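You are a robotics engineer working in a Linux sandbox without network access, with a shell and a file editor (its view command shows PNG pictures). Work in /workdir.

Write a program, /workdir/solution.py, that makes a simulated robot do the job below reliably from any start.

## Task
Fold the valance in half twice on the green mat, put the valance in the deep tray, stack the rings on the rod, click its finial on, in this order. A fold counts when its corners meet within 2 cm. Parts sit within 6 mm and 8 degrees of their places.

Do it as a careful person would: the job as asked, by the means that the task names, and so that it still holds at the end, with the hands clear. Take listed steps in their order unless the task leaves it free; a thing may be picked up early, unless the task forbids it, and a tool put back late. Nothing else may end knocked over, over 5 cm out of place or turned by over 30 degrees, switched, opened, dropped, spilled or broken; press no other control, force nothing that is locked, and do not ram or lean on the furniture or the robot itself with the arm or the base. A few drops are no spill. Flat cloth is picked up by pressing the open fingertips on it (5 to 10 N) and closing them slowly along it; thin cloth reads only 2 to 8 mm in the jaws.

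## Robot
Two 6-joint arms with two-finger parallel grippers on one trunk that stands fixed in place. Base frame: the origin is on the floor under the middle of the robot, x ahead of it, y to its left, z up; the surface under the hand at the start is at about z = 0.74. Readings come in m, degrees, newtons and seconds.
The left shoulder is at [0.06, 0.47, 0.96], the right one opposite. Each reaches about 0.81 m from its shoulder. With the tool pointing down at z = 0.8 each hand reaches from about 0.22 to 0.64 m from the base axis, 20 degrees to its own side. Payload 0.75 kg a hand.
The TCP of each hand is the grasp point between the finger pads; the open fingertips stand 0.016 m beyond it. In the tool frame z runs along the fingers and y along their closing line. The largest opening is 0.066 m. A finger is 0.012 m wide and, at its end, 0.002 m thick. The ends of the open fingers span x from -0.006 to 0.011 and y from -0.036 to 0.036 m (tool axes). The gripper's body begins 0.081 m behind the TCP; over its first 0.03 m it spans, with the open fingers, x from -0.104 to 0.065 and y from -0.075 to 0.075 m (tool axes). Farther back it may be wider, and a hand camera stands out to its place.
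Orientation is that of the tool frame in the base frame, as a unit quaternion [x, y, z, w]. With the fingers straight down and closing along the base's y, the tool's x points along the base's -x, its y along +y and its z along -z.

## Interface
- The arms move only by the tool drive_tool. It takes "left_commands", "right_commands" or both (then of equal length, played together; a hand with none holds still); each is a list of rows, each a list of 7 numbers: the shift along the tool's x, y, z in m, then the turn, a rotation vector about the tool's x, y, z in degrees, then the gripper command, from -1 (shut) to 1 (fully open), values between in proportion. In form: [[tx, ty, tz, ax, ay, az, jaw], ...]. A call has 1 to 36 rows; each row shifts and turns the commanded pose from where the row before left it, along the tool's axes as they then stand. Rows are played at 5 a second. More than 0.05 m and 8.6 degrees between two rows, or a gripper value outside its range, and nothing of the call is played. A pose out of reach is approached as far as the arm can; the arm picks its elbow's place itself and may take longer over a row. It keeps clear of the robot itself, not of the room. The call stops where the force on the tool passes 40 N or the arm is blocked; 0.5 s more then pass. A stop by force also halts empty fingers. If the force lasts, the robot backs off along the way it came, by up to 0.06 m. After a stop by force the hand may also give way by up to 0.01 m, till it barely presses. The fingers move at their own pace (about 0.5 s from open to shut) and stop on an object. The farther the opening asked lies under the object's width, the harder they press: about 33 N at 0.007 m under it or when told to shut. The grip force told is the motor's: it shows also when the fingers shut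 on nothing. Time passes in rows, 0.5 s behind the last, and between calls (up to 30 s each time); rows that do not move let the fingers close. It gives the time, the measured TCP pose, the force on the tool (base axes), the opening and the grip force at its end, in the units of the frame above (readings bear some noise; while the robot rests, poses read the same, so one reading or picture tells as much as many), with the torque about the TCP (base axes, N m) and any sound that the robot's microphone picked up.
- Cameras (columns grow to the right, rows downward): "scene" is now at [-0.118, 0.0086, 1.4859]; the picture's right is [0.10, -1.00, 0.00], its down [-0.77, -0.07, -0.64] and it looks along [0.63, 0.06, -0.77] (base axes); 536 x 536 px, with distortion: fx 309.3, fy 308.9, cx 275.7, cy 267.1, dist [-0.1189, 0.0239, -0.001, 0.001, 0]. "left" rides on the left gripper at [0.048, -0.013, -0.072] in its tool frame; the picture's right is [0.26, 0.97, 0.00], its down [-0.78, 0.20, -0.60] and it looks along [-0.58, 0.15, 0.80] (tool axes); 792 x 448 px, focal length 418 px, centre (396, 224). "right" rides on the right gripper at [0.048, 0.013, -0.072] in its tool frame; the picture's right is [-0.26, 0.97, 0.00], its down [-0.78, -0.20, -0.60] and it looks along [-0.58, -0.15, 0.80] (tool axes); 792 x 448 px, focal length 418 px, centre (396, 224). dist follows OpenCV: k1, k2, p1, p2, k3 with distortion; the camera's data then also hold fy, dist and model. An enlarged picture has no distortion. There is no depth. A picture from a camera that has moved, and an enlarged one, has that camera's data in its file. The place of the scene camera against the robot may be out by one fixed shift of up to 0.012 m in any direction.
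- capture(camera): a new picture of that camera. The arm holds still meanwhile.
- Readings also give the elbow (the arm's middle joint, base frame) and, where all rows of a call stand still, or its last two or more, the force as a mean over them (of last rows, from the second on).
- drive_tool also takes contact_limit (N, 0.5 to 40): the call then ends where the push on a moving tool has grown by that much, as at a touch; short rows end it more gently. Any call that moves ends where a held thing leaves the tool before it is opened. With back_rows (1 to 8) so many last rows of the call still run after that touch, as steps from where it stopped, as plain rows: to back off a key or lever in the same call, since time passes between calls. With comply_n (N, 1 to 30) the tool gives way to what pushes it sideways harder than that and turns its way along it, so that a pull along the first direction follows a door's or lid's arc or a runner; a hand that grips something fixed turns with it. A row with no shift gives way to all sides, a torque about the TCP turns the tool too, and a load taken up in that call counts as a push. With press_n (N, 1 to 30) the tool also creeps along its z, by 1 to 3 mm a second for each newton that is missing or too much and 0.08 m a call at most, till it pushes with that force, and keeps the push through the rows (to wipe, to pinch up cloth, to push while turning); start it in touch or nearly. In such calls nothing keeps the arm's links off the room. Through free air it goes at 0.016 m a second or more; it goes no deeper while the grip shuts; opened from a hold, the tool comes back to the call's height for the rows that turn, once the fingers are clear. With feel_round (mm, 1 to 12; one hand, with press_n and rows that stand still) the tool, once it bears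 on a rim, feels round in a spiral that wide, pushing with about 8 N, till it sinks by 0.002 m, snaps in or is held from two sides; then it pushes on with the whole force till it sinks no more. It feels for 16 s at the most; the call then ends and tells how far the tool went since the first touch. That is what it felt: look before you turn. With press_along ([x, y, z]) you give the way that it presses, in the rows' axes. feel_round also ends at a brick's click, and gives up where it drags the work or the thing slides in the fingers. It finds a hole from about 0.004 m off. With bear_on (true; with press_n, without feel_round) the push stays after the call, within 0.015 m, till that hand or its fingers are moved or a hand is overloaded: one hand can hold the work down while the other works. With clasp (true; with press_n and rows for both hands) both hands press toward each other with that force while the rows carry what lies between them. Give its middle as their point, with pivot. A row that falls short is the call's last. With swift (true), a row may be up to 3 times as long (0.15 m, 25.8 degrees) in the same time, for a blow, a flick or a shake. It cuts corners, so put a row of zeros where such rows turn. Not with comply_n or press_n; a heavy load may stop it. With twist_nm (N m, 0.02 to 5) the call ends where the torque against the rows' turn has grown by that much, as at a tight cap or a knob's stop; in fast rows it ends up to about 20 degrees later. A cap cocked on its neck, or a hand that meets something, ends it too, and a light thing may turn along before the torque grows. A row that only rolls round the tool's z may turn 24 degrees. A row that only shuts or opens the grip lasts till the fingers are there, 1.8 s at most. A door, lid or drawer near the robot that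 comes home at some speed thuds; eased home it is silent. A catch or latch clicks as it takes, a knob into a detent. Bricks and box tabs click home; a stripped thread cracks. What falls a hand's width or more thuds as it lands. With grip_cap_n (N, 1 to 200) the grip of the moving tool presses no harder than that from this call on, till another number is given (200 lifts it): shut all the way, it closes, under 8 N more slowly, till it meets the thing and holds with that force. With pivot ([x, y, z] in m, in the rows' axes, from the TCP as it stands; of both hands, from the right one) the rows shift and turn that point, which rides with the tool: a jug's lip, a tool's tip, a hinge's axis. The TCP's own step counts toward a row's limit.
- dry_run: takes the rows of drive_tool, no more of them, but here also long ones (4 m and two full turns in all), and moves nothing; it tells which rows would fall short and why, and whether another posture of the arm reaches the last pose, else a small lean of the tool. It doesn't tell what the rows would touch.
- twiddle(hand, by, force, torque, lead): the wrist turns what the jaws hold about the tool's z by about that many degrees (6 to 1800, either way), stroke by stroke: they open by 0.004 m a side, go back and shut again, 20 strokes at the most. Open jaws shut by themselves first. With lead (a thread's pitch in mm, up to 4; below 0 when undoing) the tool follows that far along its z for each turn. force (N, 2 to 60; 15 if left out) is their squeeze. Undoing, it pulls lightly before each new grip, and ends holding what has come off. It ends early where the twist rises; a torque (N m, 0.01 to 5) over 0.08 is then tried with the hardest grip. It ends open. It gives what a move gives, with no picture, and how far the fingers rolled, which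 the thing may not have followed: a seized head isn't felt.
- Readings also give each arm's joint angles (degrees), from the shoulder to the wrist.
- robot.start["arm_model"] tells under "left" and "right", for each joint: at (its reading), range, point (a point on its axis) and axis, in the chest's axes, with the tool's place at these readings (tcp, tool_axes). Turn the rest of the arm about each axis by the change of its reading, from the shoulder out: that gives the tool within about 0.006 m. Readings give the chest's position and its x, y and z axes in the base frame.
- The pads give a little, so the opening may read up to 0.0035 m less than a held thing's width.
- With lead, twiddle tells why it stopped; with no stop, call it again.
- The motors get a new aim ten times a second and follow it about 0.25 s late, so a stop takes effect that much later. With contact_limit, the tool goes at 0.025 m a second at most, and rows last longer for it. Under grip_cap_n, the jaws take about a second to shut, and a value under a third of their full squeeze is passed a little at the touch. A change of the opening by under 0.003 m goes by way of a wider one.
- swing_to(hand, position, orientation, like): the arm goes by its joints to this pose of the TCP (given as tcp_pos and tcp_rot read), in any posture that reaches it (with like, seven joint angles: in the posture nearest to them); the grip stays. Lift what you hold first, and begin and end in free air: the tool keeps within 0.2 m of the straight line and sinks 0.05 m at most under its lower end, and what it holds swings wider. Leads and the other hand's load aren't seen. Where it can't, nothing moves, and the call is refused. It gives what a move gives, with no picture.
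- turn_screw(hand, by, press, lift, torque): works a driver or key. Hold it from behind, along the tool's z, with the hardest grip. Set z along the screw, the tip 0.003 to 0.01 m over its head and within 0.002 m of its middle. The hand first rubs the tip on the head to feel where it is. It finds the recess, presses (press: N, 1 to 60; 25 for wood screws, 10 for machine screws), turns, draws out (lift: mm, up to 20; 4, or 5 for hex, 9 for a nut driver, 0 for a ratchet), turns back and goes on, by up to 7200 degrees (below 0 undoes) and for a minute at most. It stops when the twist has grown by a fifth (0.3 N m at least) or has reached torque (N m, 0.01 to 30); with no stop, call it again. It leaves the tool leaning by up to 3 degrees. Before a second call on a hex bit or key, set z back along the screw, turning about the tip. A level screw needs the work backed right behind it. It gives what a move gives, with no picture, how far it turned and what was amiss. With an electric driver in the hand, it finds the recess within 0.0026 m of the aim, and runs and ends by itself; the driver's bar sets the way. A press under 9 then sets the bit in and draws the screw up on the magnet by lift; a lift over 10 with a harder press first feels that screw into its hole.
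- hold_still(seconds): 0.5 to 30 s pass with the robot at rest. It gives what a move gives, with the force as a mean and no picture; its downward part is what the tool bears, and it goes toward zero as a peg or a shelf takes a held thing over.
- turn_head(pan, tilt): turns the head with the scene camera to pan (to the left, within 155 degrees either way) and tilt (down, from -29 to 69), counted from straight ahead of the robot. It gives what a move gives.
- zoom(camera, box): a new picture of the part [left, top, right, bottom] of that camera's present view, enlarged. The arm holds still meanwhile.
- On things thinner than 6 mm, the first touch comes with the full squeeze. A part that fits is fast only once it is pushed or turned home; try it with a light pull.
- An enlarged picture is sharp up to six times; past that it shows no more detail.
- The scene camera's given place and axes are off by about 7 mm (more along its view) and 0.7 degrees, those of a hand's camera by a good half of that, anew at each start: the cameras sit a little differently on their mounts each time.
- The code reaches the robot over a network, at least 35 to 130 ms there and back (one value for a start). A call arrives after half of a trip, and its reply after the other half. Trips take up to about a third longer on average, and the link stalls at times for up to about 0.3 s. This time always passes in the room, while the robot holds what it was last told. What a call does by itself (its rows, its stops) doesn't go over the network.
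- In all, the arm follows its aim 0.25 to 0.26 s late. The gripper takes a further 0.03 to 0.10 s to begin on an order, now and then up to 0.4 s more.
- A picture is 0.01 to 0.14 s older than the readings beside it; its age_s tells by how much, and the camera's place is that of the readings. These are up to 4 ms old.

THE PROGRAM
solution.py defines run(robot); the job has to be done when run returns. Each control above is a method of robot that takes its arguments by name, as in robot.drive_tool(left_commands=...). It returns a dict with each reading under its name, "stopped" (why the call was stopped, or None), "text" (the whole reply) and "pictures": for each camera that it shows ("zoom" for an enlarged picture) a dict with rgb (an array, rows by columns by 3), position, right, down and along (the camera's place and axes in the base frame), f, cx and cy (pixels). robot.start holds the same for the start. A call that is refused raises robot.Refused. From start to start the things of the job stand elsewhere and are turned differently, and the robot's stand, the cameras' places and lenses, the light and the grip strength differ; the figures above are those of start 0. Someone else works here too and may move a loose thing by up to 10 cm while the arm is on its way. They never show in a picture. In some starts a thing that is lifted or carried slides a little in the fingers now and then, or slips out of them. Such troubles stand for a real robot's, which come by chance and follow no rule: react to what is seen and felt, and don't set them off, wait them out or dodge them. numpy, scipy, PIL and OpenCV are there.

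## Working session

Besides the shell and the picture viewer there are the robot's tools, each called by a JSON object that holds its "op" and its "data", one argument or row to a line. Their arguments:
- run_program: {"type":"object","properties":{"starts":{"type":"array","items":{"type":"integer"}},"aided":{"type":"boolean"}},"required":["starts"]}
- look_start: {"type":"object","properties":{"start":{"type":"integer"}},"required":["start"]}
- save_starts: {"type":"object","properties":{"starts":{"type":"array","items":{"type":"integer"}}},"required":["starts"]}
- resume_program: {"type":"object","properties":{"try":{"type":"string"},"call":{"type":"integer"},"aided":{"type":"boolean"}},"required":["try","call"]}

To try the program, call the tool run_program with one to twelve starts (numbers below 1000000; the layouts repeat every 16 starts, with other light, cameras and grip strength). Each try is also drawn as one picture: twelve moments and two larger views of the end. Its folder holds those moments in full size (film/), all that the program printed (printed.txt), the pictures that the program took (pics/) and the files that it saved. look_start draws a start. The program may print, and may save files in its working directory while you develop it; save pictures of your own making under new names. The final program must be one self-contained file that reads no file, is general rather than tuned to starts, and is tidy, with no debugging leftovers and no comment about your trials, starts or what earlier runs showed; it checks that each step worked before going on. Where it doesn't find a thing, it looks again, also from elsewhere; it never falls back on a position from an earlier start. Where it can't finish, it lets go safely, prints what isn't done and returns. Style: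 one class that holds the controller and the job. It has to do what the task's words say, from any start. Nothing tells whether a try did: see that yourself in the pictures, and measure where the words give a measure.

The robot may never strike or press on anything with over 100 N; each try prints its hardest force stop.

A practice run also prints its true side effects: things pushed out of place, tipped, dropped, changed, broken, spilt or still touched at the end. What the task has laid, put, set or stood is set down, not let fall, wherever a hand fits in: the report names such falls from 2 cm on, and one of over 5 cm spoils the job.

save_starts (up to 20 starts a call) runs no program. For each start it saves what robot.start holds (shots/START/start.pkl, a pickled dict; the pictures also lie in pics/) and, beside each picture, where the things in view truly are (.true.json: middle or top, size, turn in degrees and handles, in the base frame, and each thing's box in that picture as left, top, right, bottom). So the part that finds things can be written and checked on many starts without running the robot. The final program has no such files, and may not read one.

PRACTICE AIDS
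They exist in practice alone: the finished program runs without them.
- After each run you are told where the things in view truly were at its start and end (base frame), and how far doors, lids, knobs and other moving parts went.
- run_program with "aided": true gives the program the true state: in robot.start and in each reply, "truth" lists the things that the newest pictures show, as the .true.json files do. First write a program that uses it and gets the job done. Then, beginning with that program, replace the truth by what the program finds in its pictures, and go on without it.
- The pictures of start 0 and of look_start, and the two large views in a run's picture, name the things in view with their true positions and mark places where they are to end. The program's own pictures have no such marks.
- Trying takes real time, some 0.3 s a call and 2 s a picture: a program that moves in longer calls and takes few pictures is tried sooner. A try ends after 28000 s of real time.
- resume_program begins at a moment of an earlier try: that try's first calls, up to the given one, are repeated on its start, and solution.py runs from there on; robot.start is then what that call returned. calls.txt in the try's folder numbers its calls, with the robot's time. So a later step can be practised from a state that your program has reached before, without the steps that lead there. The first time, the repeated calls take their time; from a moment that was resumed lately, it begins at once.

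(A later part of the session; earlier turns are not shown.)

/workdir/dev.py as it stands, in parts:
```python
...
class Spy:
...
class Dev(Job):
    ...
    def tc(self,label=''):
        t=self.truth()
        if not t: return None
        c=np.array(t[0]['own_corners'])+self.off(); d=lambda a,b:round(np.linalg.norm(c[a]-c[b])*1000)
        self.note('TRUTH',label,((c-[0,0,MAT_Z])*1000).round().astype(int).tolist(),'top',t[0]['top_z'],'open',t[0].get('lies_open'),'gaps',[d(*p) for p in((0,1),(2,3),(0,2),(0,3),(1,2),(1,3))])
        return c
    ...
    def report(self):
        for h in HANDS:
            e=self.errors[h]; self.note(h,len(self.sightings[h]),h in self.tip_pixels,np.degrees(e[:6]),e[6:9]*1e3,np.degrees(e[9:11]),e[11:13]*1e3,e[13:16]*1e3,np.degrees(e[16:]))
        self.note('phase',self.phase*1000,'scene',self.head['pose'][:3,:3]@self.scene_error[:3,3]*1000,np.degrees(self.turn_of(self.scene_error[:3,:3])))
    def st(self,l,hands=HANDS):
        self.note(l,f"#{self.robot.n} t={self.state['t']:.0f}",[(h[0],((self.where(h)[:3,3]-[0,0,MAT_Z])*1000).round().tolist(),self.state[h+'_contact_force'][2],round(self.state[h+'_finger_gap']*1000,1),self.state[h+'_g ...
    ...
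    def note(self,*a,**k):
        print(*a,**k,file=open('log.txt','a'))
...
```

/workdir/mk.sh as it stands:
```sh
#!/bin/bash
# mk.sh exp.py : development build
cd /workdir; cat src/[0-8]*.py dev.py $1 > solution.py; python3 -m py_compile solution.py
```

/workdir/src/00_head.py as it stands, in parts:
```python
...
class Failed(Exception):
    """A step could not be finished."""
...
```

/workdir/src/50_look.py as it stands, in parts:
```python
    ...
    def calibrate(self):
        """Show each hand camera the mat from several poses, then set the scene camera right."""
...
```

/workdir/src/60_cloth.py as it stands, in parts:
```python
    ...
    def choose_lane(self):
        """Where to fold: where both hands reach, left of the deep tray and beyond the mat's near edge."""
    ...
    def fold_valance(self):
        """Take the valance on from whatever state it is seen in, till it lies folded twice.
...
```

{"op": "run_program", "data": {
  "starts": [400,401,402,403,404,405,406,407,408,409,410,411]
}}

```text
start 400: the program ran to its end; ended at 386 s after 263 calls; force stops 0; side effects: none; picture: runs/081_start400/film.png
truly, at the start (base frame, m): valance middle [0.434, 0.061, 0.746], its own corners [[0.379, 0.039, 0.742], [0.331, -0.185, 0.745], [0.425, 0.087, 0.754], [0.553, 0.305, 0.742]], 60% lying open; green mat top [0.612, 0.069, 0.74], turned -90.0 degrees; order tray top [0.427, -0.34, 0.745], turned -102.0 degrees; curtain ring rod middle [0.562, 0.37, 0.785], turned -88.0 degrees; curtain ring middle [0.291, 0.534, 0.745], turned 118.0 degrees; curtain ring middle [0.272, 0.398, 0.75], turned 27.0 degrees; curtain ring middle [0.337, 0.41, 0.75], turned -87.0 degrees; curtain ring middle [0.424, 0.552, 0.745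], turned 167.0 degrees; curtain ring middle [0.554, 0.462, 0.745], turned -69.0 degrees; ball finial middle [0.478, 0.454, 0.755], turned -60.0 degrees; curtain ring tray middle [0.337, 0.375, 0.744], turned -87.0 degrees; deep tray middle [0.427, -0.34, 0.755], turned -102.0 degrees
truly, at the end (base frame, m): valance middle [0.426, -0.351, 0.749], its own corners [[0.318, -0.255, 0.746], [0.328, -0.254, 0.748], [0.325, -0.246, 0.749], [0.328, -0.255, 0.752]], 26% lying open; green mat top [0.612, 0.069, 0.74], turned -90.0 degrees; order tray top [0.425, -0.34, 0.745], turned -102.0 degrees; curtain ring rod middle [0.562, 0.37, 0.785], turned -88.0 degrees; curtain ring middle [0.563, 0.372, 0.793], turned 96.0 degrees; curtain ring middle [0.563, 0.371, 0.803], turned 36.0 degrees; curtain ring middle [0.561, 0.371, 0.782], turned -66.0 degrees; curtain ring middle [0.563, 0.371, 0.772], turned 146.0 degrees; curtain ring middle [0.563, 0.371, 0.761], turned -50.0 degrees; ball finial middle [0.562, 0.37, 0.834], turned -72.0 degrees; curtain ring tray middle [0.337, 0.374, 0.744], turned -86.0 degrees; bobbin case middle [0.35, -0.57, 0.747], turned -90.0 degrees; hem guide middle [0.275, -0.614, 0.748], turned -90.0 degrees; deep tray middle [0.425, -0.34, 0.755], turned -102.0 degrees; wound bobbin middle [0.35, -0.64, 0.746], turned -90.0 degrees; bobbin cover middle [0.445, -0.575, 0.758], turned -90.0 degrees

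start 401: the program ran to its end; ended at 385 s after 273 calls; force stops 0; side effects: none; picture: runs/081_start401/film.png
truly, at the start (base frame, m): valance middle [0.434, 0.012, 0.746], its own corners [[0.379, -0.011, 0.742], [0.331, -0.234, 0.745], [0.425, 0.038, 0.754], [0.553, 0.255, 0.742]], 60% lying open; green mat top [0.612, 0.019, 0.74], turned -90.0 degrees; order tray top [0.424, -0.367, 0.745], turned -87.0 degrees; curtain ring rod middle [0.518, 0.31, 0.785], turned -88.0 degrees; curtain ring middle [0.314, 0.292, 0.75], turned 15.0 degrees; curtain ring middle [0.425, 0.269, 0.75], turned -77.0 degrees; curtain ring middle [0.402, 0.348, 0.75], turned -133.0 degrees; curtain ring middle [0.417, 0.468, 0.745], turned -103.0 degrees; curtain ring middle [0.626, 0.294, 0.745], turned 119.0 degrees; ball finial middle [0.306, 0.545, 0.755], turned 1.0 degrees; curtain ring tray middle [0.35, 0.316, 0.744], turned -91.0 degrees; deep tray middle [0.424, -0.367, 0.755], turned -87.0 degrees
truly, at the end (base frame, m): valance middle [0.433, -0.365, 0.751], its own corners [[0.313, -0.296, 0.746], [0.32, -0.294, 0.747], [0.305, -0.288, 0.746], [0.317, -0.287, 0.752]], 26% lying open; green mat top [0.612, 0.019, 0.74], turned -90.0 degrees; order tray top [0.42, -0.369, 0.745], turned -88.0 degrees; curtain ring rod middle [0.518, 0.31, 0.785], turned -88.0 degrees; curtain ring middle [0.517, 0.308, 0.803], turned 23.0 degrees; curtain ring middle [0.518, 0.308, 0.782], turned -40.0 degrees; curtain ring middle [0.516, 0.308, 0.793], turned -131.0 degrees; curtain ring middle [0.517, 0.308, 0.772], turned -123.0 degrees; curtain ring middle [0.517, 0.309, 0.761], turned 121.0 degrees; ball finial middle [0.518, 0.31, 0.834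], turned -19.0 degrees; curtain ring tray middle [0.35, 0.316, 0.744], turned -91.0 degrees; deep tray middle [0.42, -0.369, 0.755], turned -88.0 degrees; bobbin case middle [0.35, -0.62, 0.747], turned -90.0 degrees; hem guide middle [0.275, -0.664, 0.748], turned -90.0 degrees; bobbin cover middle [0.445, -0.625, 0.758], turned -90.0 degrees; wound bobbin middle [0.35, -0.69, 0.746], turned -90.0 degrees

start 402: the program ran to its end; ended at 657 s after 409 calls; force stops 0; side effects: none; picture: runs/081_start402/film.png
truly, at the start (base frame, m): valance middle [0.434, 0.011, 0.746], its own corners [[0.379, -0.011, 0.742], [0.331, -0.235, 0.745], [0.425, 0.037, 0.754], [0.553, 0.255, 0.742]], 60% lying open; green mat top [0.612, 0.019, 0.74], turned -90.0 degrees; order tray top [0.403, -0.368, 0.745], turned -88.0 degrees; curtain ring rod middle [0.515, 0.31, 0.785], turned -90.0 degrees; curtain ring middle [0.315, 0.296, 0.75], turned 159.0 degrees; curtain ring middle [0.362, 0.483, 0.745], turned -103.0 degrees; curtain ring middle [0.489, 0.514, 0.745], turned -98.0 degrees; curtain ring middle [0.4, 0.371, 0.75], turned 6.0 degrees; curtain ring middle [0.565, 0.398, 0.745], turned 35.0 degrees; ball finial middle [0.257, 0.357, 0.76], turned 80.0 degrees; curtain ring tray middle [0.333, 0.324, 0.744], turned -88.0 degrees; deep tray middle [0.403, -0.368, 0.755], turned -88.0 degrees
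truly, at the end (base frame, m): valance middle [0.583, 0.08, 0.747], its own corners [[0.652, -0.139, 0.744], [0.385, 0.128, 0.747], [0.679, 0.259, 0.741], [0.642, 0.205, 0.748]], 47% lying open; green mat top [0.612, 0.019, 0.74], turned -90.0 degrees; order tray top [0.403, -0.368, 0.745], turned -88.0 degrees; curtain ring rod middle [0.515, 0.31, 0.785], turned -90.0 degrees; curtain ring middle [0.315, 0.296, 0.75], turned 159.0 degrees; curtain ring middle [0.362, 0.483, 0.745], turned -103.0 degrees; curtain ring middle [0.489, 0.514, 0.745], turned -98.0 degrees; curtain ring middle [0.4, 0.371, 0.75], turned 6.0 degrees; curtain ring middle [0.565, 0.398, 0.745], turned 35.0 degrees; ball finial middle [0.257, 0.357, 0.76], turned 80.0 degrees; curtain ring tray middle [0.333, 0.324, 0.744], turned -88.0 degrees; deep tray middle [0.403, -0.368, 0.755], turned -88.0 degrees; bobbin case middle [0.35, -0.62, 0.747], turned -90.0 degrees; hem guide middle [0.275, -0.664, 0.748], turned -90.0 degrees; bobbin cover middle [0.445, -0.625, 0.758], turned -90.0 degrees; wound bobbin middle [0.35, -0.69, 0.746], turned -90.0 degrees
Not done: fold the valance twice, put the valance in the deep tray, stack the rings on the rod, click the finial on (the valance would not lie folded).

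start 403: the program ran to its end; ended at 410 s after 283 calls; force stops 0; side effects: none; picture: runs/081_start403/film.png
truly, at the start (base frame, m): valance middle [0.434, 0.011, 0.746], its own corners [[0.379, -0.011, 0.742], [0.331, -0.235, 0.745], [0.425, 0.037, 0.754], [0.553, 0.255, 0.742]], 60% lying open; green mat top [0.612, 0.019, 0.74], turned -90.0 degrees; curtain ring rod middle [0.578, 0.329, 0.785], turned 2.0 degrees; curtain ring middle [0.475, 0.334, 0.745], turned -103.0 degrees; curtain ring middle [0.293, 0.354, 0.75], turned -135.0 degrees; curtain ring middle [0.377, 0.345, 0.75], turned 83.0 degrees; curtain ring middle [0.345, 0.507, 0.745], turned -121.0 degrees; curtain ring middle [0.486, 0.406, 0.745], turned -55.0 degrees; ball finial middle [0.347, 0.269, 0.76], turned -165.0 degrees; curtain ring tray middle [0.328, 0.318, 0.744], turned -85.0 degrees
truly, at the end (base frame, m): valance middle [0.413, -0.387, 0.749], its own corners [[0.297, -0.301, 0.746], [0.303, -0.3, 0.748], [0.304, -0.289, 0.747], [0.303, -0.305, 0.752]], 26% lying open; green mat top [0.612, 0.019, 0.74], turned -90.0 degrees; order tray top [0.407, -0.381, 0.745], turned -94.0 degrees; curtain ring rod middle [0.578, 0.329, 0.785], turned 2.0 degrees; curtain ring middle [0.578, 0.328, 0.772], turned -97.0 degrees; curtain ring middle [0.578, 0.329, 0.803], turned -110.0 degrees; curtain ring middle [0.578, 0.327, 0.782], turned 88.0 degrees; curtain ring middle [0.579, 0.328, 0.793], turned -144.0 degrees; curtain ring middle [0.579, 0.328, 0.761], turned -97.0 degrees; ball finial middle [0.578, 0.329, 0.834], turned -150.0 degrees; curtain ring tray middle [0.328, 0.318, 0.744], turned -85.0 degrees; deep tray middle [0.407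, -0.381, 0.755], turned -94.0 degrees; bobbin case middle [0.35, -0.62, 0.747], turned -90.0 degrees; hem guide middle [0.275, -0.664, 0.748], turned -90.0 degrees; bobbin cover middle [0.445, -0.625, 0.758], turned -90.0 degrees; wound bobbin middle [0.35, -0.69, 0.746], turned -90.0 degrees

start 404: the program ran to its end; ended at 450 s after 309 calls; force stops 0; side effects: none; picture: runs/081_start404/film.png
truly, at the start (base frame, m): valance middle [0.434, 0.012, 0.746], its own corners [[0.379, -0.011, 0.742], [0.331, -0.234, 0.745], [0.425, 0.038, 0.754], [0.553, 0.255, 0.742]], 60% lying open; green mat top [0.612, 0.019, 0.74], turned -90.0 degrees; order tray top [0.416, -0.393, 0.745], turned -90.0 degrees; curtain ring rod middle [0.509, 0.308, 0.785], turned -93.0 degrees; curtain ring middle [0.266, 0.476, 0.745], turned 109.0 degrees; curtain ring middle [0.514, 0.399, 0.745], turned -169.0 degrees; curtain ring middle [0.595, 0.374, 0.745], turned -69.0 degrees; curtain ring middle [0.309, 0.332, 0.75], turned -82.0 degrees; curtain ring middle [0.349, 0.44, 0.745], turned 33.0 degrees; ball finial middle [0.426, 0.484, 0.755], turned 74.0 degrees; curtain ring tray middle [0.319, 0.312, 0.744], turned -89.0 degrees; deep tray middle [0.416, -0.393, 0.755], turned -90.0 degrees
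truly, at the end (base frame, m): valance middle [0.418, -0.391, 0.748], its own corners [[0.295, -0.313, 0.746], [0.302, -0.309, 0.747], [0.307, -0.301, 0.747], [0.3, -0.315, 0.751]], 27% lying open; green mat top [0.612, 0.019, 0.74], turned -90.0 degrees; order tray top [0.416, -0.395, 0.745], turned -91.0 degrees; curtain ring rod middle [0.509, 0.308, 0.785], turned -93.0 degrees; curtain ring middle [0.508, 0.309, 0.803], turned 90.0 degrees; curtain ring middle [0.508, 0.308, 0.772], turned -129.0 degrees; curtain ring middle [0.508, 0.308, 0.761], turned -109.0 degrees; curtain ring middle [0.508, 0.308, 0.793], turned -72.0 degrees; curtain ring middle [0.508, 0.309, 0.782], turned 23.0 degrees; ball finial middle [0.509, 0.308, 0.834], turned 55.0 degrees; curtain ring tray middle [0.319, 0.312, 0.744], turned -89.0 degrees; deep tray middle [0.416, -0.395, 0.755], turned -91.0 degrees; bobbin case middle [0.35, -0.62, 0.747], turned -90.0 degrees; hem guide middle [0.275, -0.664, 0.748], turned -90.0 degrees; bobbin cover middle [0.445, -0.625, 0.758], turned -90.0 degrees; wound bobbin middle [0.35, -0.69, 0.746], turned -90.0 degrees

start 405: the program ran to its end; ended at 412 s after 272 calls; force stops 0; side effects: none; picture: runs/081_start405/film.png
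truly, at the start (base frame, m): valance middle [0.434, 0.012, 0.746], its own corners [[0.379, -0.011, 0.742], [0.331, -0.234, 0.745], [0.425, 0.038, 0.754], [0.553, 0.255, 0.742]], 60% lying open; green mat top [0.612, 0.019, 0.74], turned -90.0 degrees; order tray top [0.449, -0.379, 0.745], turned -82.0 degrees; curtain ring rod middle [0.546, 0.359, 0.785], turned -87.0 degrees; curtain ring middle [0.371, 0.455, 0.745], turned -76.0 degrees; curtain ring middle [0.284, 0.34, 0.75], turned -44.0 degrees; curtain ring middle [0.39, 0.335, 0.75], turned -100.0 degrees; curtain ring middle [0.304, 0.263, 0.75], turned -14.0 degrees; curtain ring middle [0.315, 0.565, 0.745], turned -18.0 degrees; ball finial middle [0.418, 0.263, 0.76], turned -94.0 degrees; curtain ring tray middle [0.349, 0.303, 0.744], turned -94.0 degrees
truly, at the end (base frame, m): valance middle [0.454, -0.376, 0.748], its own corners [[0.322, -0.315, 0.746], [0.329, -0.315, 0.749], [0.328, -0.306, 0.75], [0.331, -0.32, 0.754]], 26% lying open; green mat top [0.612, 0.019, 0.74], turned -90.0 degrees; order tray top [0.449, -0.378, 0.745], turned -83.0 degrees; curtain ring rod middle [0.546, 0.359, 0.785], turned -87.0 degrees; curtain ring middle [0.547, 0.359, 0.772], turned -89.0 degrees; curtain ring middle [0.546, 0.358, 0.803], turned -27.0 degrees; curtain ring middle [0.545, 0.359, 0.761], turned -82.0 degrees; curtain ring middle [0.546, 0.359, 0.793], turned 23.0 degrees; curtain ring middle [0.547, 0.36, 0.782], turned -122.0 degrees; ball finial middle [0.546, 0.359, 0.834], turned -76.0 degrees; curtain ring tray middle [0.349, 0.303, 0.744], turned -94.0 degrees; bobbin case middle [0.35, -0.62, 0.747], turned -90.0 degrees; hem guide middle [0.275, -0.664, 0.748], turned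 -90.0 degrees; deep tray middle [0.449, -0.378, 0.755], turned -83.0 degrees; bobbin cover middle [0.445, -0.625, 0.758], turned -90.0 degrees; wound bobbin middle [0.35, -0.69, 0.746], turned -90.0 degrees

start 406: the program ran to its end; ended at 428 s after 287 calls; force stops 0; side effects: none; picture: runs/081_start406/film.png
truly, at the start (base frame, m): valance middle [0.484, 0.111, 0.746], its own corners [[0.429, 0.089, 0.742], [0.381, -0.135, 0.745], [0.475, 0.137, 0.754], [0.603, 0.355, 0.742]], 60% lying open; green mat top [0.662, 0.119, 0.74], turned -90.0 degrees; curtain ring rod middle [0.617, 0.416, 0.785], turned -116.0 degrees; curtain ring middle [0.311, 0.45, 0.75], turned -90.0 degrees; curtain ring middle [0.484, 0.541, 0.745], turned -103.0 degrees; curtain ring middle [0.311, 0.38, 0.75], turned -69.0 degrees; curtain ring middle [0.364, 0.548, 0.745], turned -85.0 degrees; curtain ring middle [0.575, 0.513, 0.745], turned 91.0 degrees; ball finial middle [0.436, 0.362, 0.76], turned -115.0 degrees; curtain ring tray middle [0.38, 0.414, 0.744], turned -90.0 degrees; deep tray middle [0.496, -0.274, 0.755], turned -95.0 degrees
truly, at the end (base frame, m): valance middle [0.498, -0.28, 0.749], its own corners [[0.376, -0.202, 0.746], [0.381, -0.2, 0.748], [0.384, -0.192, 0.748], [0.387, -0.208, 0.752]], 27% lying open; green mat top [0.662, 0.119, 0.74], turned -90.0 degrees; order tray top [0.499, -0.278, 0.745], turned -96.0 degrees; curtain ring rod middle [0.617, 0.416, 0.785], turned -116.0 degrees; curtain ring middle [0.616, 0.417, 0.803], turned -53.0 degrees; curtain ring middle [0.618, 0.416, 0.772], turned -118.0 degrees; curtain ring middle [0.618, 0.418, 0.793], turned -34.0 degrees; curtain ring middle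 [0.618, 0.417, 0.782], turned -103.0 degrees; curtain ring middle [0.618, 0.416, 0.761], turned 66.0 degrees; ball finial middle [0.617, 0.416, 0.834], turned -101.0 degrees; hem guide middle [0.325, -0.564, 0.748], turned -90.0 degrees; curtain ring tray middle [0.38, 0.414, 0.744], turned -90.0 degrees; bobbin case middle [0.4, -0.52, 0.747], turned -90.0 degrees; wound bobbin middle [0.4, -0.59, 0.746], turned -90.0 degrees; guide thumb nut middle [0.32, -0.655, 0.745], turned -90.0 degrees; bobbin cover middle [0.495, -0.525, 0.758], turned -90.0 degrees

start 407: the program ran to its end; ended at 416 s after 294 calls; force stops 0; side effects: none; picture: runs/081_start407/film.png
truly, at the start (base frame, m): valance middle [0.484, 0.061, 0.746], its own corners [[0.429, 0.039, 0.742], [0.381, -0.185, 0.745], [0.475, 0.087, 0.754], [0.603, 0.305, 0.742]], 60% lying open; green mat top [0.662, 0.069, 0.74], turned -90.0 degrees; order tray top [0.481, -0.342, 0.745], turned -92.0 degrees; curtain ring rod middle [0.572, 0.378, 0.785], turned -83.0 degrees; curtain ring middle [0.331, 0.412, 0.75], turned -101.0 degrees; curtain ring middle [0.531, 0.566, 0.745], turned -132.0 degrees; curtain ring middle [0.535, 0.462, 0.745], turned -94.0 degrees; curtain ring middle [0.406, 0.329, 0.75], turned 119.0 degrees; curtain ring middle [0.435, 0.403, 0.75], turned 25.0 degrees; ball finial middle [0.68, 0.358, 0.755], turned -26.0 degrees; curtain ring tray middle [0.381, 0.369, 0.744], turned -101.0 degrees; deep tray middle [0.481, -0.342, 0.755], turned -92.0 degrees
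truly, at the end (base frame, m): valance middle [0.476, -0.354, 0.749], its own corners [[0.349, -0.293, 0.746], [0.352, -0.298, 0.748], [0.352, -0.277, 0.746], [0.355, -0.289, 0.75]], 25% lying open; green mat top [0.662, 0.069, 0.74], turned -90.0 degrees; order tray top [0.481, -0.343, 0.745], turned -92.0 degrees; curtain ring rod middle [0.572, 0.378, 0.785], turned -83.0 degrees; curtain ring middle [0.574, 0.378, 0.803], turned -104.0 degrees; curtain ring middle [0.573, 0.379, 0.772], turned -152.0 degrees; curtain ring middle [0.572, 0.378, 0.761], turned -74.0 degrees; curtain ring middle [0.574, 0.378, 0.793], turned 129.0 degrees; curtain ring middle [0.573, 0.378, 0.782], turned -35.0 degrees; ball finial middle [0.572, 0.378, 0.834], turned -24.0 degrees; curtain ring tray middle [0.381, 0.369, 0.744], turned -101.0 degrees; hem guide middle [0.325, -0.614, 0.748], turned -90.0 degrees; bobbin case middle [0.4, -0.57, 0.747], turned -90.0 degrees; wound bobbin middle [0.4, -0.64, 0.746], turned -90.0 degrees; deep tray middle [0.481, -0.343, 0.755], turned -92.0 degrees; bobbin cover middle [0.495, -0.575, 0.758], turned -90.0 degrees

start 408: the program ran to its end; ended at 372 s after 248 calls; force stops 0; side effects: none; picture: runs/081_start408/film.png
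truly, at the start (base frame, m): valance middle [0.434, 0.011, 0.746], its own corners [[0.379, -0.011, 0.742], [0.331, -0.235, 0.745], [0.425, 0.037, 0.754], [0.553, 0.255, 0.742]], 60% lying open; green mat top [0.612, 0.019, 0.74], turned -90.0 degrees; order tray top [0.408, -0.383, 0.745], turned -94.0 degrees; curtain ring rod middle [0.54, 0.323, 0.785], turned 154.0 degrees; curtain ring middle [0.257, 0.482, 0.745], turned 117.0 degrees; curtain ring middle [0.287, 0.323, 0.75], turned -134.0 degrees; curtain ring middle [0.357, 0.378, 0.75], turned -92.0 degrees; curtain ring middle [0.295, 0.394, 0.75], turned -119.0 degrees; curtain ring middle [0.587, 0.468, 0.745], turned -23.0 degrees; ball finial middle [0.404, 0.302, 0.76], turned -78.0 degrees; curtain ring tray middle [0.354, 0.343, 0.744], turned -92.0 degrees; deep tray middle [0.408, -0.383, 0.755], turned -94.0 degrees
truly, at the end (base frame, m): valance middle [0.41, -0.392, 0.749], its own corners [[0.29, -0.315, 0.746], [0.3, -0.313, 0.748], [0.291, -0.306, 0.748], [0.294, -0.32, 0.751]], 26% lying open; green mat top [0.612, 0.019, 0.74], turned -90.0 degrees; order tray top [0.407, -0.385, 0.745], turned -94.0 degrees; curtain ring rod middle [0.54, 0.323, 0.785], turned 154.0 degrees; curtain ring middle [0.541, 0.322, 0.803], turned 100.0 degrees; curtain ring middle [0.54, 0.324, 0.793], turned -117.0 degrees; curtain ring middle [0.541, 0.322, 0.772], turned -78.0 degrees; curtain ring middle [0.54, 0.323, 0.782], turned -56.0 degrees; curtain ring middle [0.541, 0.321, 0.761], turned -39.0 degrees; ball finial middle [0.54, 0.323, 0.834], turned -65.0 degrees; curtain ring tray middle [0.354, 0.344, 0.744], turned -92.0 degrees; deep tray middle [0.407, -0.385, 0.755], turned -94.0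 degrees; bobbin case middle [0.35, -0.62, 0.747], turned -90.0 degrees; hem guide middle [0.275, -0.664, 0.748], turned -90.0 degrees; bobbin cover middle [0.445, -0.625, 0.758], turned -90.0 degrees; wound bobbin middle [0.35, -0.69, 0.746], turned -90.0 degrees

start 409: the program ran to its end; ended at 422 s after 272 calls; force stops 0; side effects: none; picture: runs/081_start409/film.png
truly, at the start (base frame, m): valance middle [0.434, 0.011, 0.746], its own corners [[0.379, -0.011, 0.742], [0.331, -0.235, 0.745], [0.425, 0.037, 0.754], [0.553, 0.255, 0.742]], 60% lying open; green mat top [0.612, 0.019, 0.74], turned -90.0 degrees; order tray top [0.433, -0.38, 0.745], turned -98.0 degrees; curtain ring rod middle [0.514, 0.314, 0.785], turned -89.0 degrees; curtain ring middle [0.412, 0.452, 0.745], turned -120.0 degrees; curtain ring middle [0.328, 0.283, 0.75], turned 123.0 degrees; curtain ring middle [0.358, 0.569, 0.745], turned 171.0 degrees; curtain ring middle [0.52, 0.408, 0.745], turned -6.0 degrees; curtain ring middle [0.613, 0.26, 0.745], turned -108.0 degrees; ball finial middle [0.257, 0.308, 0.76], turned -91.0 degrees; curtain ring tray middle [0.341, 0.322, 0.744], turned -94.0 degrees
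truly, at the end (base frame, m): valance middle [0.438, -0.382, 0.749], its own corners [[0.321, -0.293, 0.746], [0.329, -0.294, 0.748], [0.332, -0.285, 0.748], [0.335, -0.295, 0.752]], 26% lying open; green mat top [0.612, 0.019, 0.74], turned -90.0 degrees; order tray top [0.436, -0.381, 0.745], turned -98.0 degrees; curtain ring rod middle [0.514, 0.314, 0.785], turned -89.0 degrees; curtain ring middle [0.515, 0.315, 0.782], turned -140.0 degrees; curtain ring middle [0.514, 0.314, 0.803], turned 154.0 degrees; curtain ring middle [0.514, 0.314, 0.793], turned 62.0 degrees; curtain ring middle [0.515, 0.316, 0.772], turned 28.0 degrees; curtain ring middle [0.516, 0.314, 0.761], turned -104.0 degrees; ball finial middle [0.514, 0.314, 0.834], turned -90.0 degrees; curtain ring tray middle [0.339, 0.322, 0.744], turned -94.0 degrees; deep tray middle [0.436, -0.381, 0.755], turned -98.0 degrees; bobbin case middle [0.35, -0.62, 0.747], turned -90.0 degrees; hem guide middle [0.275, -0.664, 0.748], turned -90.0 degrees; bobbin cover middle [0.445, -0.625, 0.758], turned -90.0 degrees; wound bobbin middle [0.35, -0.69, 0.746], turned -90.0 degrees

start 410: the program ran to its end; ended at 381 s after 251 calls; force stops 0; side effects: none; picture: runs/081_start410/film.png
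truly, at the start (base frame, m): valance middle [0.433, 0.112, 0.746], its own corners [[0.379, 0.089, 0.742], [0.331, -0.134, 0.745], [0.425, 0.138, 0.754], [0.553, 0.355, 0.742]], 60% lying open; green mat top [0.612, 0.119, 0.74], turned -90.0 degrees; order tray top [0.423, -0.28, 0.745], turned -83.0 degrees; curtain ring rod middle [0.515, 0.41, 0.785], turned -90.0 degrees; curtain ring middle [0.393, 0.452, 0.75], turned -167.0 degrees; curtain ring middle [0.272, 0.369, 0.75], turned -84.0 degrees; curtain ring middle [0.336, 0.447, 0.75], turned -84.0 degrees; curtain ring middle [0.271, 0.567, 0.745], turned 139.0 degrees; curtain ring middle [0.544, 0.495, 0.745], turned -46.0 degrees; ball finial middle [0.446, 0.615, 0.755], turned -19.0 degrees; curtain ring tray middle [0.338, 0.412, 0.744], turned -84.0 degrees; deep tray middle [0.423, -0.28, 0.755], turned -83.0 degrees
truly, at the end (base frame, m): valance middle [0.425, -0.287, 0.749], its own corners [[0.292, -0.231, 0.746], [0.298, -0.23, 0.748], [0.295, -0.222, 0.748], [0.303, -0.226, 0.751]], 26% lying open; green mat top [0.612, 0.119, 0.74], turned -90.0 degrees; order tray top [0.422, -0.281, 0.745], turned -83.0 degrees; curtain ring rod middle [0.515, 0.41, 0.785], turned -90.0 degrees; curtain ring middle [0.514, 0.411, 0.772], turned -175.0 degrees; curtain ring middle [0.515, 0.408, 0.793], turned -61.0 degrees; curtain ring middle [0.515, 0.409, 0.782], turned -60.0 degrees; curtain ring middle [0.515, 0.409, 0.803], turned 112.0 degrees; curtain ring middle [0.515, 0.409, 0.761], turned 16.0 degrees; ball finial middle [0.515, 0.41, 0.834], turned -46.0 degrees; curtain ring tray middle [0.338, 0.412, 0.744], turned -84.0 degrees; hem guide middle [0.275, -0.564, 0.748], turned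 -90.0 degrees; bobbin case middle [0.35, -0.52, 0.747], turned -90.0 degrees; wound bobbin middle [0.35, -0.59, 0.746], turned -90.0 degrees; bobbin cover middle [0.445, -0.525, 0.758], turned -90.0 degrees; guide thumb nut middle [0.27, -0.655, 0.745], turned -90.0 degrees

start 411: the program ran to its end; ended at 294 s after 181 calls; force stops 0; side effects: none; picture: runs/081_start411/film.png
truly, at the start (base frame, m): valance middle [0.434, 0.011, 0.746], its own corners [[0.379, -0.011, 0.742], [0.331, -0.235, 0.745], [0.425, 0.037, 0.754], [0.553, 0.255, 0.742]], 60% lying open; green mat top [0.612, 0.019, 0.74], turned -90.0 degrees; order tray top [0.428, -0.372, 0.745], turned -94.0 degrees; curtain ring rod middle [0.569, 0.324, 0.785], turned 2.0 degrees; curtain ring middle [0.308, 0.503, 0.745], turned 86.0 degrees; curtain ring middle [0.259, 0.285, 0.75], turned -83.0 degrees; curtain ring middle [0.252, 0.367, 0.75], turned 97.0 degrees; curtain ring middle [0.482, 0.349, 0.745], turned 53.0 degrees; curtain ring middle [0.546, 0.498, 0.745], turned -42.0 degrees; ball finial middle [0.325, 0.295, 0.76], turned -115.0 degrees; curtain ring tray middle [0.324, 0.329, 0.744], turned -83.0 degrees; deep tray middle [0.428, -0.372, 0.755], turned -94.0 degrees
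truly, at the end (base frame, m): valance middle [0.444, -0.36, 0.749], its own corners [[0.319, -0.276, 0.746], [0.333, -0.27, 0.752], [0.367, -0.248, 0.776], [0.363, -0.261, 0.762]], 28% lying open; green mat top [0.612, 0.019, 0.74], turned -90.0 degrees; order tray top [0.432, -0.371, 0.745], turned -95.0 degrees; curtain ring rod middle [0.569, 0.324, 0.785], turned 2.0 degrees; curtain ring middle [0.308, 0.503, 0.745], turned 86.0 degrees; curtain ring middle [0.259, 0.285, 0.75], turned -83.0 degrees; curtain ring middle [0.252, 0.367, 0.75], turned 97.0 degrees; curtain ring middle [0.482, 0.349, 0.745], turned 53.0 degrees; curtain ring middle [0.546, 0.498, 0.745], turned -42.0 degrees; ball finial middle [0.325, 0.295, 0.76], turned -115.0 degrees; curtain ring tray middle [0.324, 0.329, 0.744], turned -83.0 degrees; deep tray middle [0.432, -0.371, 0.755], turned -95.0 degrees; bobbin case middle [0.35, -0.62, 0.747], turned -90.0 degrees; hem guide middle [0.275, -0.664, 0.748], turned -90.0 degrees; bobbin cover middle [0.445, -0.625, 0.758], turned -90.0 degrees; wound bobbin middle [0.35, -0.69, 0.746], turned -90.0 degrees
Not done: put the valance in the deep tray, stack the rings on the rod, click the finial on (the valance does not lie folded in the tray).
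```

View /workdir/runs/081_start402/film.png

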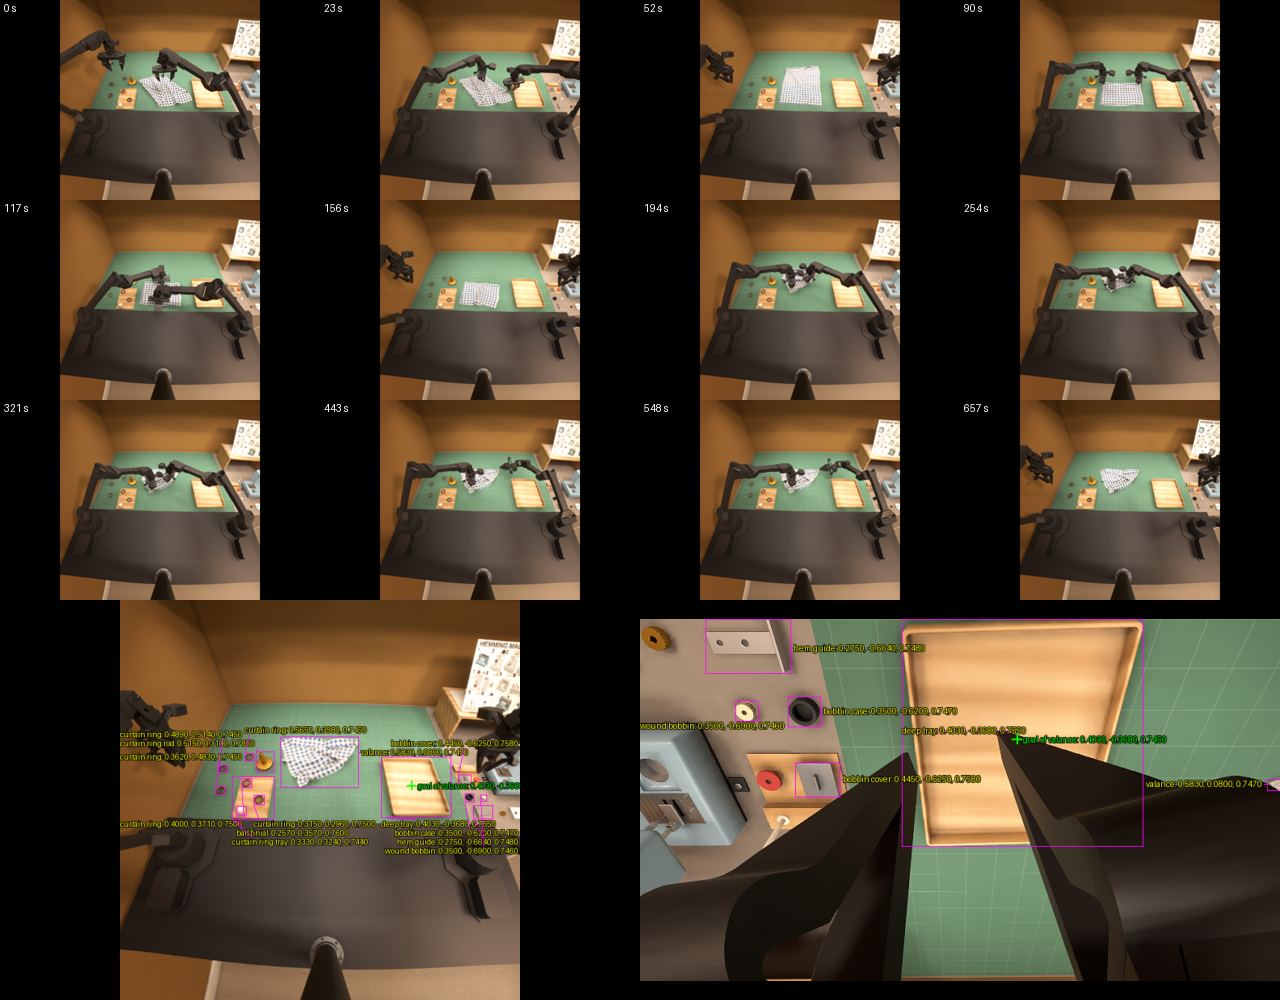

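```bash
cd /workdir && ls runs/081_start402 runs/081_start402/pics | head -60; head -30 runs/081_start402/calls.txt | cut -c1-200; cat ms.py
```

```text
runs/081_start402:
calls.txt
film
film.png
pics
printed.txt
solution.py

runs/081_start402/pics:
000_left.json
000_left.png
000_right.json
000_right.png
000_scene.json
000_scene.png
004_left.json
004_left.png
005_right.json
005_right.png
008_left.json
008_left.png
009_right.json
009_right.png
011_left.json
011_left.png
012_right.json
012_right.png
015_left.json
015_left.png
016_right.json
016_right.png
018_left.json
018_left.png
019_right.json
019_right.png
022_zoom.json
022_zoom.png
023_zoom.json
023_zoom.png
024_zoom.json
024_zoom.png
025_zoom.json
025_zoom.png
026_zoom.json
026_zoom.png
045_zoom.json
045_zoom.png
071_zoom.json
071_zoom.png
072_zoom.json
072_zoom.png
080_zoom.json
080_zoom.png
108_zoom.json
108_zoom.png
128_zoom.json
128_zoom.png
154_zoom.json
154_zoom.png
178_zoom.json
1 0.8 s swing_to
2 1.6 s swing_to
3 3.5 s drive_tool
4 3.6 s capture
5 3.8 s capture
6 6.0 s drive_tool
7 6.1 s capture
8 6.4 s capture
9 8.9 s drive_tool
10 9.0 s capture
11 9.2 s capture
12 11.4 s drive_tool
13 11.6 s capture
14 11.8 s capture
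15 14.6 s drive_tool
16 14.7 s capture
17 14.9 s capture
18 17.3 s drive_tool
19 17.4 s zoom
20 17.6 s zoom
21 17.8 s zoom
22 19.7 s zoom
23 19.8 s zoom
24 23.2 s drive_tool
25 24.2 s drive_tool
26 25.4 s drive_tool
27 28.8 s drive_tool
28 30.7 s drive_tool
29 32.1 s drive_tool
30 34.1 s drive_tool
import sys,glob,cv2,numpy as np,os
pat,H=sys.argv[1],int(sys.argv[2]); rows=[]
for run in sum((sorted(glob.glob(f'/workdir/runs/{a}*'),key=lambda r:int(r.split('start')[-1])) for a in sys.argv[3:]),[]):
    r=[]
    for f in sorted(sum((glob.glob(run+'/'+p) for p in pat.split(',')),[])):
        im=cv2.imread(f); k=H/im.shape[0]; im=cv2.resize(im,(round(im.shape[1]*k),H),interpolation=cv2.INTER_AREA)
        cv2.putText(im,(os.path.basename(run).replace('start','')+' ' if not r else '')+os.path.basename(f)[1:-4],(4,14),0,0.45,(0,255,255),1); r.append(im)
    if r: rows.append(np.hstack(r))
W=max(r.shape[1] for r in rows); rows=[cv2.copyMakeBorder(r,0,0,0,W-r.shape[1]+3,0) for r in rows]
n=max(1,1950//W); rows+=[rows[0]*0]*(-len(rows)%n)
cv2.imwrite('/workdir/v/t.png',np.vstack([np.hstack(rows[i:i+n]) for i in range(0,len(rows),n)]))
```

```bash
cd /workdir && cat > zs.py <<'E'
"""zs.py run H first last : sheet of a run's zoom pictures"""
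import sys,glob,cv2,numpy as np,os
H=int(sys.argv[1]); ims=[]
for a in sys.argv[2:]:
    run,lo,hi=a.split(':')
    for f in sorted(glob.glob(f'/workdir/runs/{run}*/pics/*_zoom.png')):
        n=int(os.path.basename(f)[:3])
        if int(lo)<=n<=int(hi):
            im=cv2.resize(cv2.imread(f),(H,H),interpolation=cv2.INTER_AREA); cv2.putText(im,f'{run[-3:]} {n}',(4,14),0,0.5,(0,255,255),1); ims.append(im)
n=1900//H; ims+=[ims[0]*0]*(-len(ims)%n if len(ims)>n else 0)
cv2.imwrite('/workdir/v/t.png',np.vstack([np.hstack(ims[i:i+n]) for i in range(0,len(ims),n)]))
E
python3 zs.py 380 081_start402:40:240 081_start411:40:200
```

```text
(no output)
```

View /workdir/v/t.png

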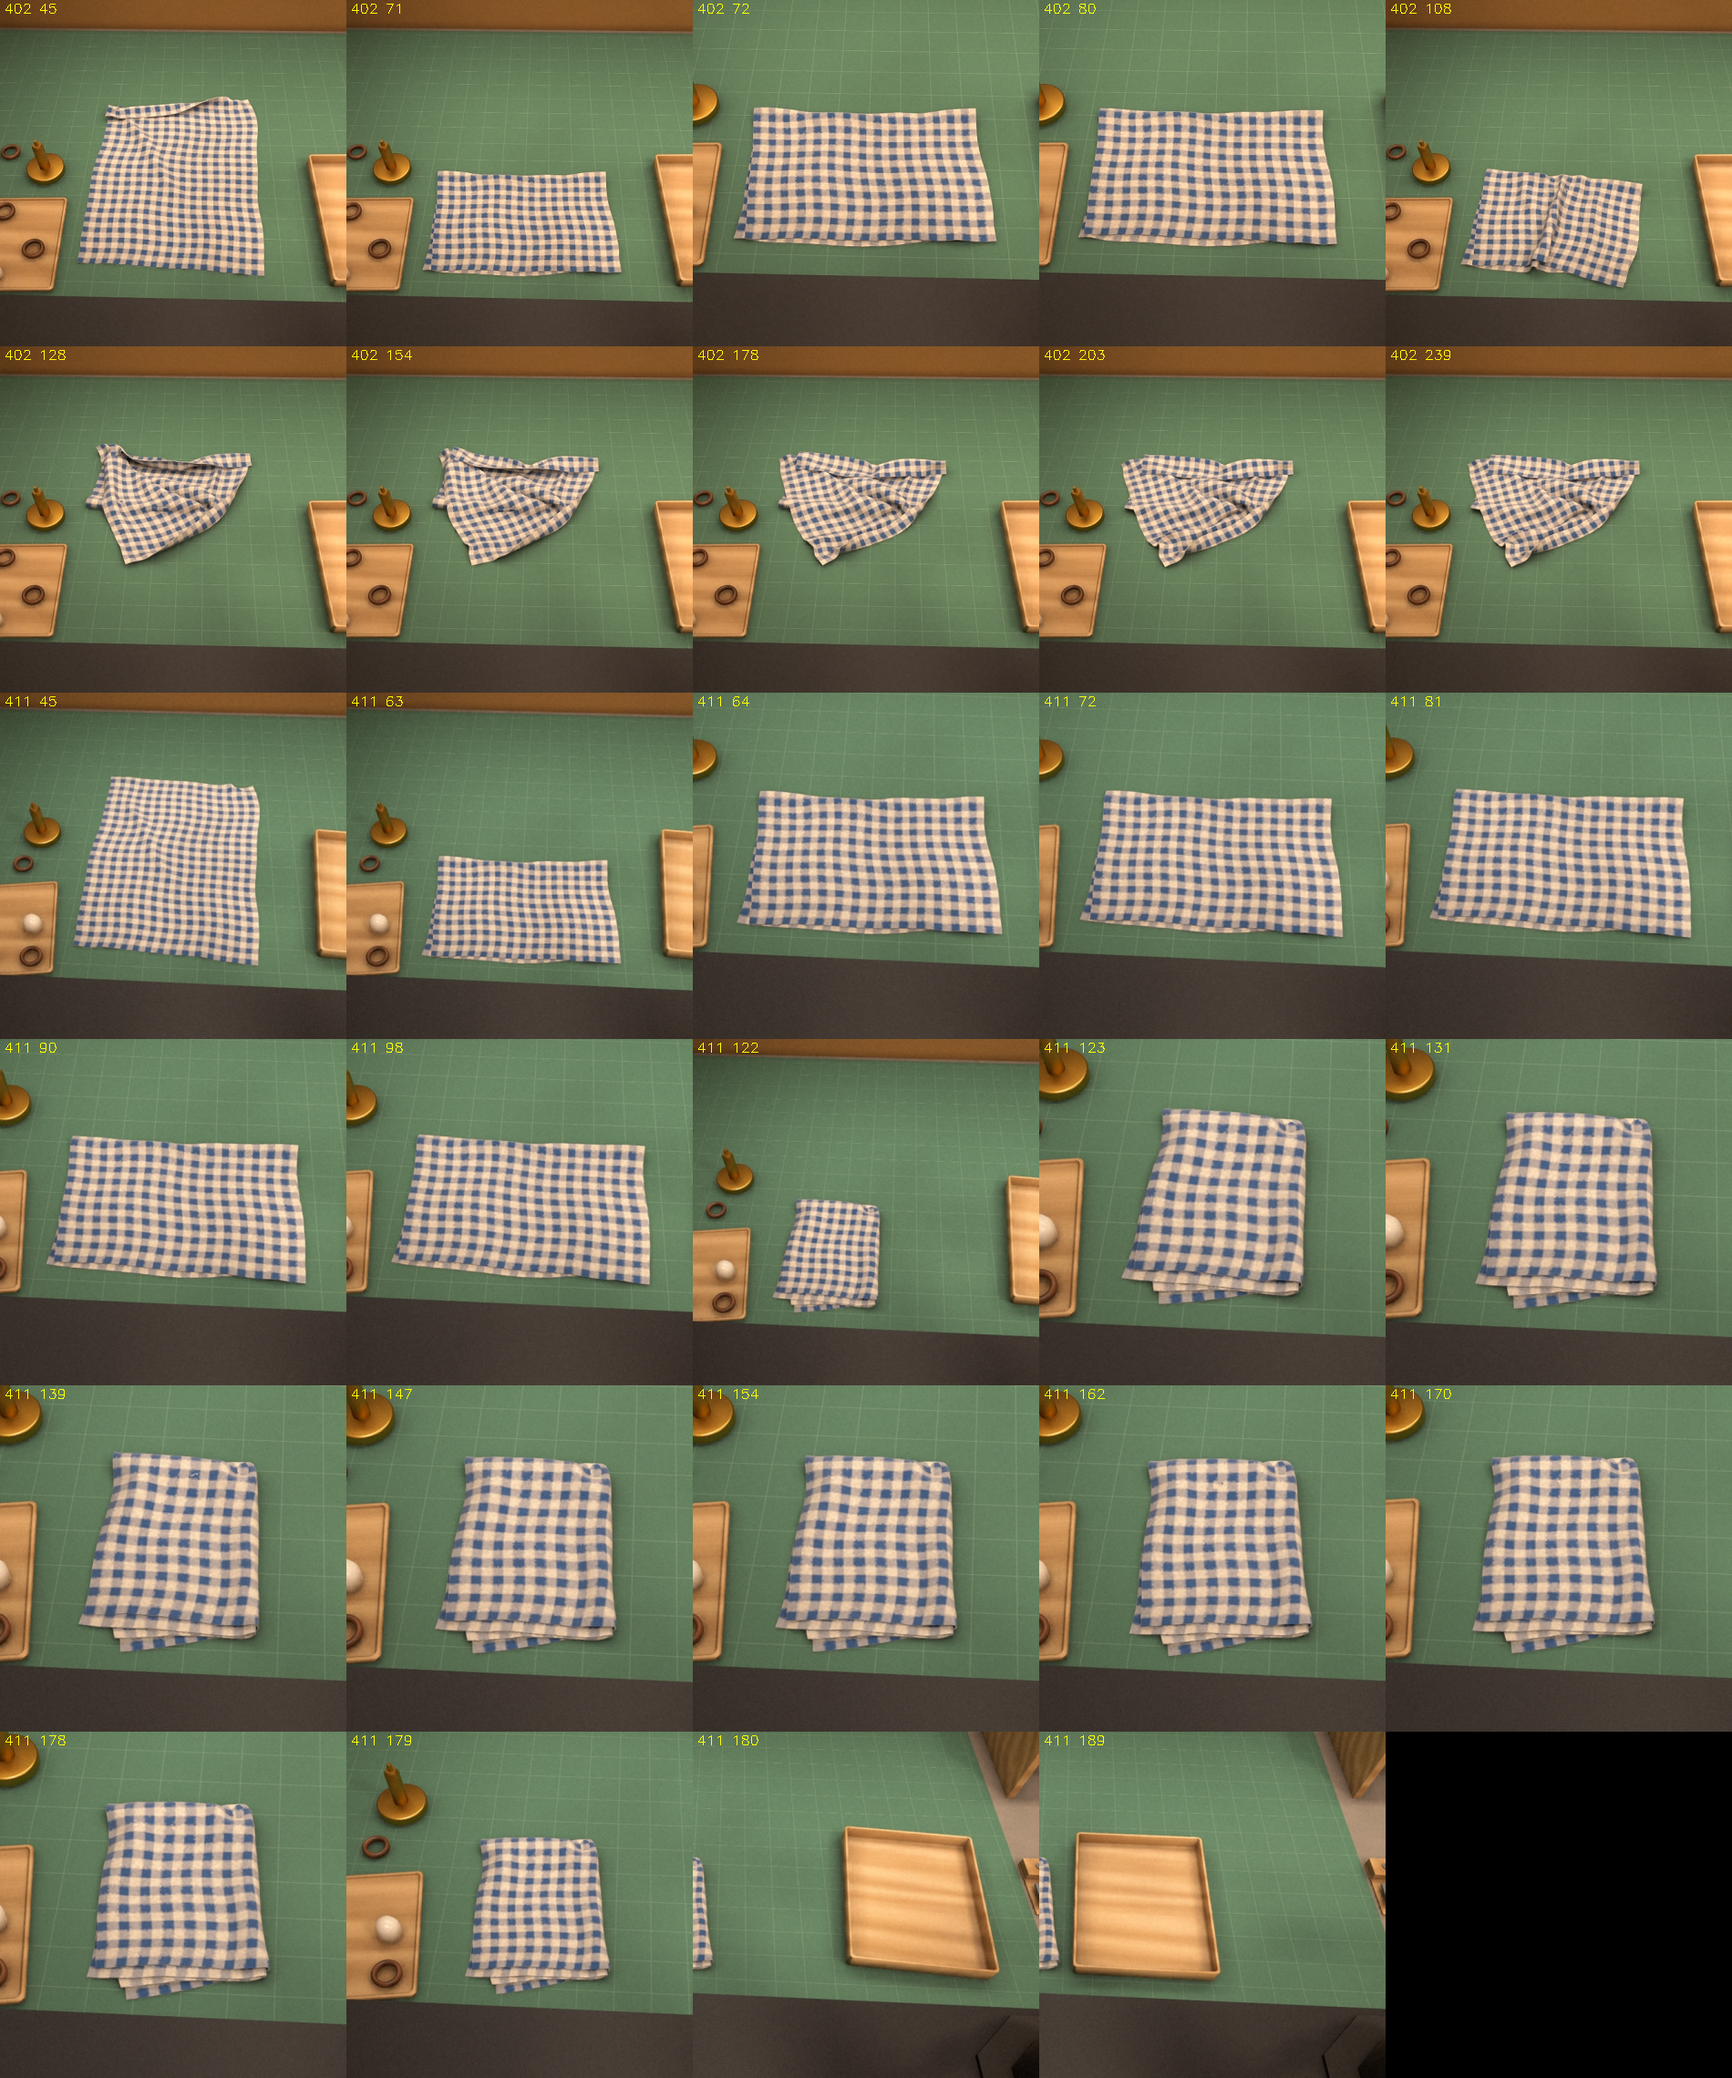

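```bash
cd /workdir && cat > e54.py <<'E'
class T(Dev):
    def carry(self,*a,**k):
        try: super().carry(*a,**k)
        finally: self.st('carried'); self.tc('c')
    def open_out(self,o):
        if self.hangs: raise Failed('redo')
        super().open_out(o)
def run(robot):
    j=T(Spy(robot))
    try:
        j.calibrate(); j.report(); j.choose_lane(); j.fold_valance()
    except Failed as e: j.note('FAILED',e)
E
./mk.sh e54.py; grep -l "SLIP" runs/*/log.txt | tr '\n' ' '; echo; grep -c "left the tool" runs/07[0-5]*/log.txt | grep -v ":0" | tr '\n' ' '; sed -n 78,110p runs/081_start402/calls.txt | tr '\n' ';'
```

```text
runs/075_start306/log.txt 
runs/070_start12/log.txt:2 runs/070_start22/log.txt:2 runs/070_start23/log.txt:2 runs/070_start27/log.txt:2 runs/070_start29/log.txt:1 runs/070_start30/log.txt:2 runs/070_start8/log.txt:1 runs/075_start304/log.txt:2 runs/075_start306/log.txt:2 runs/075_start309/log.txt:2 runs/075_start310/log.txt:2 runs/075_start313/log.txt:3 runs/075_start315/log.txt:6 78 140.9 s drive_tool;79 142.2 s drive_tool;80 144.8 s drive_tool;81 146.0 s drive_tool;82 147.2 s drive_tool;83 148.8 s drive_tool;84 151.0 s drive_tool;85 156.2 s drive_tool;86 156.3 s zoom;87 159.5 s drive_tool;88 160.5 s drive_tool;89 161.8 s drive_tool;90 165.3 s drive_tool;91 166.1 s drive_tool;92 167.5 s drive_tool;93 168.9 s drive_tool;94 169.8 s swing_to;95 170.7 s swing_to;96 172.5 s drive_tool;97 174.5 s drive_tool;98 176.8 s drive_tool;99 182.7 s drive_tool;100 184.3 s drive_tool;101 186.9 s drive_tool;102 190.0 s drive_tool;103 190.1 s zoom;104 193.3 s drive_tool;105 194.3 s drive_tool;106 195.5 s drive_tool;107 213.0 s drive_tool;108 214.6 s drive_tool;109 216.1 s drive_tool;110 217.1 s drive_tool;
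```

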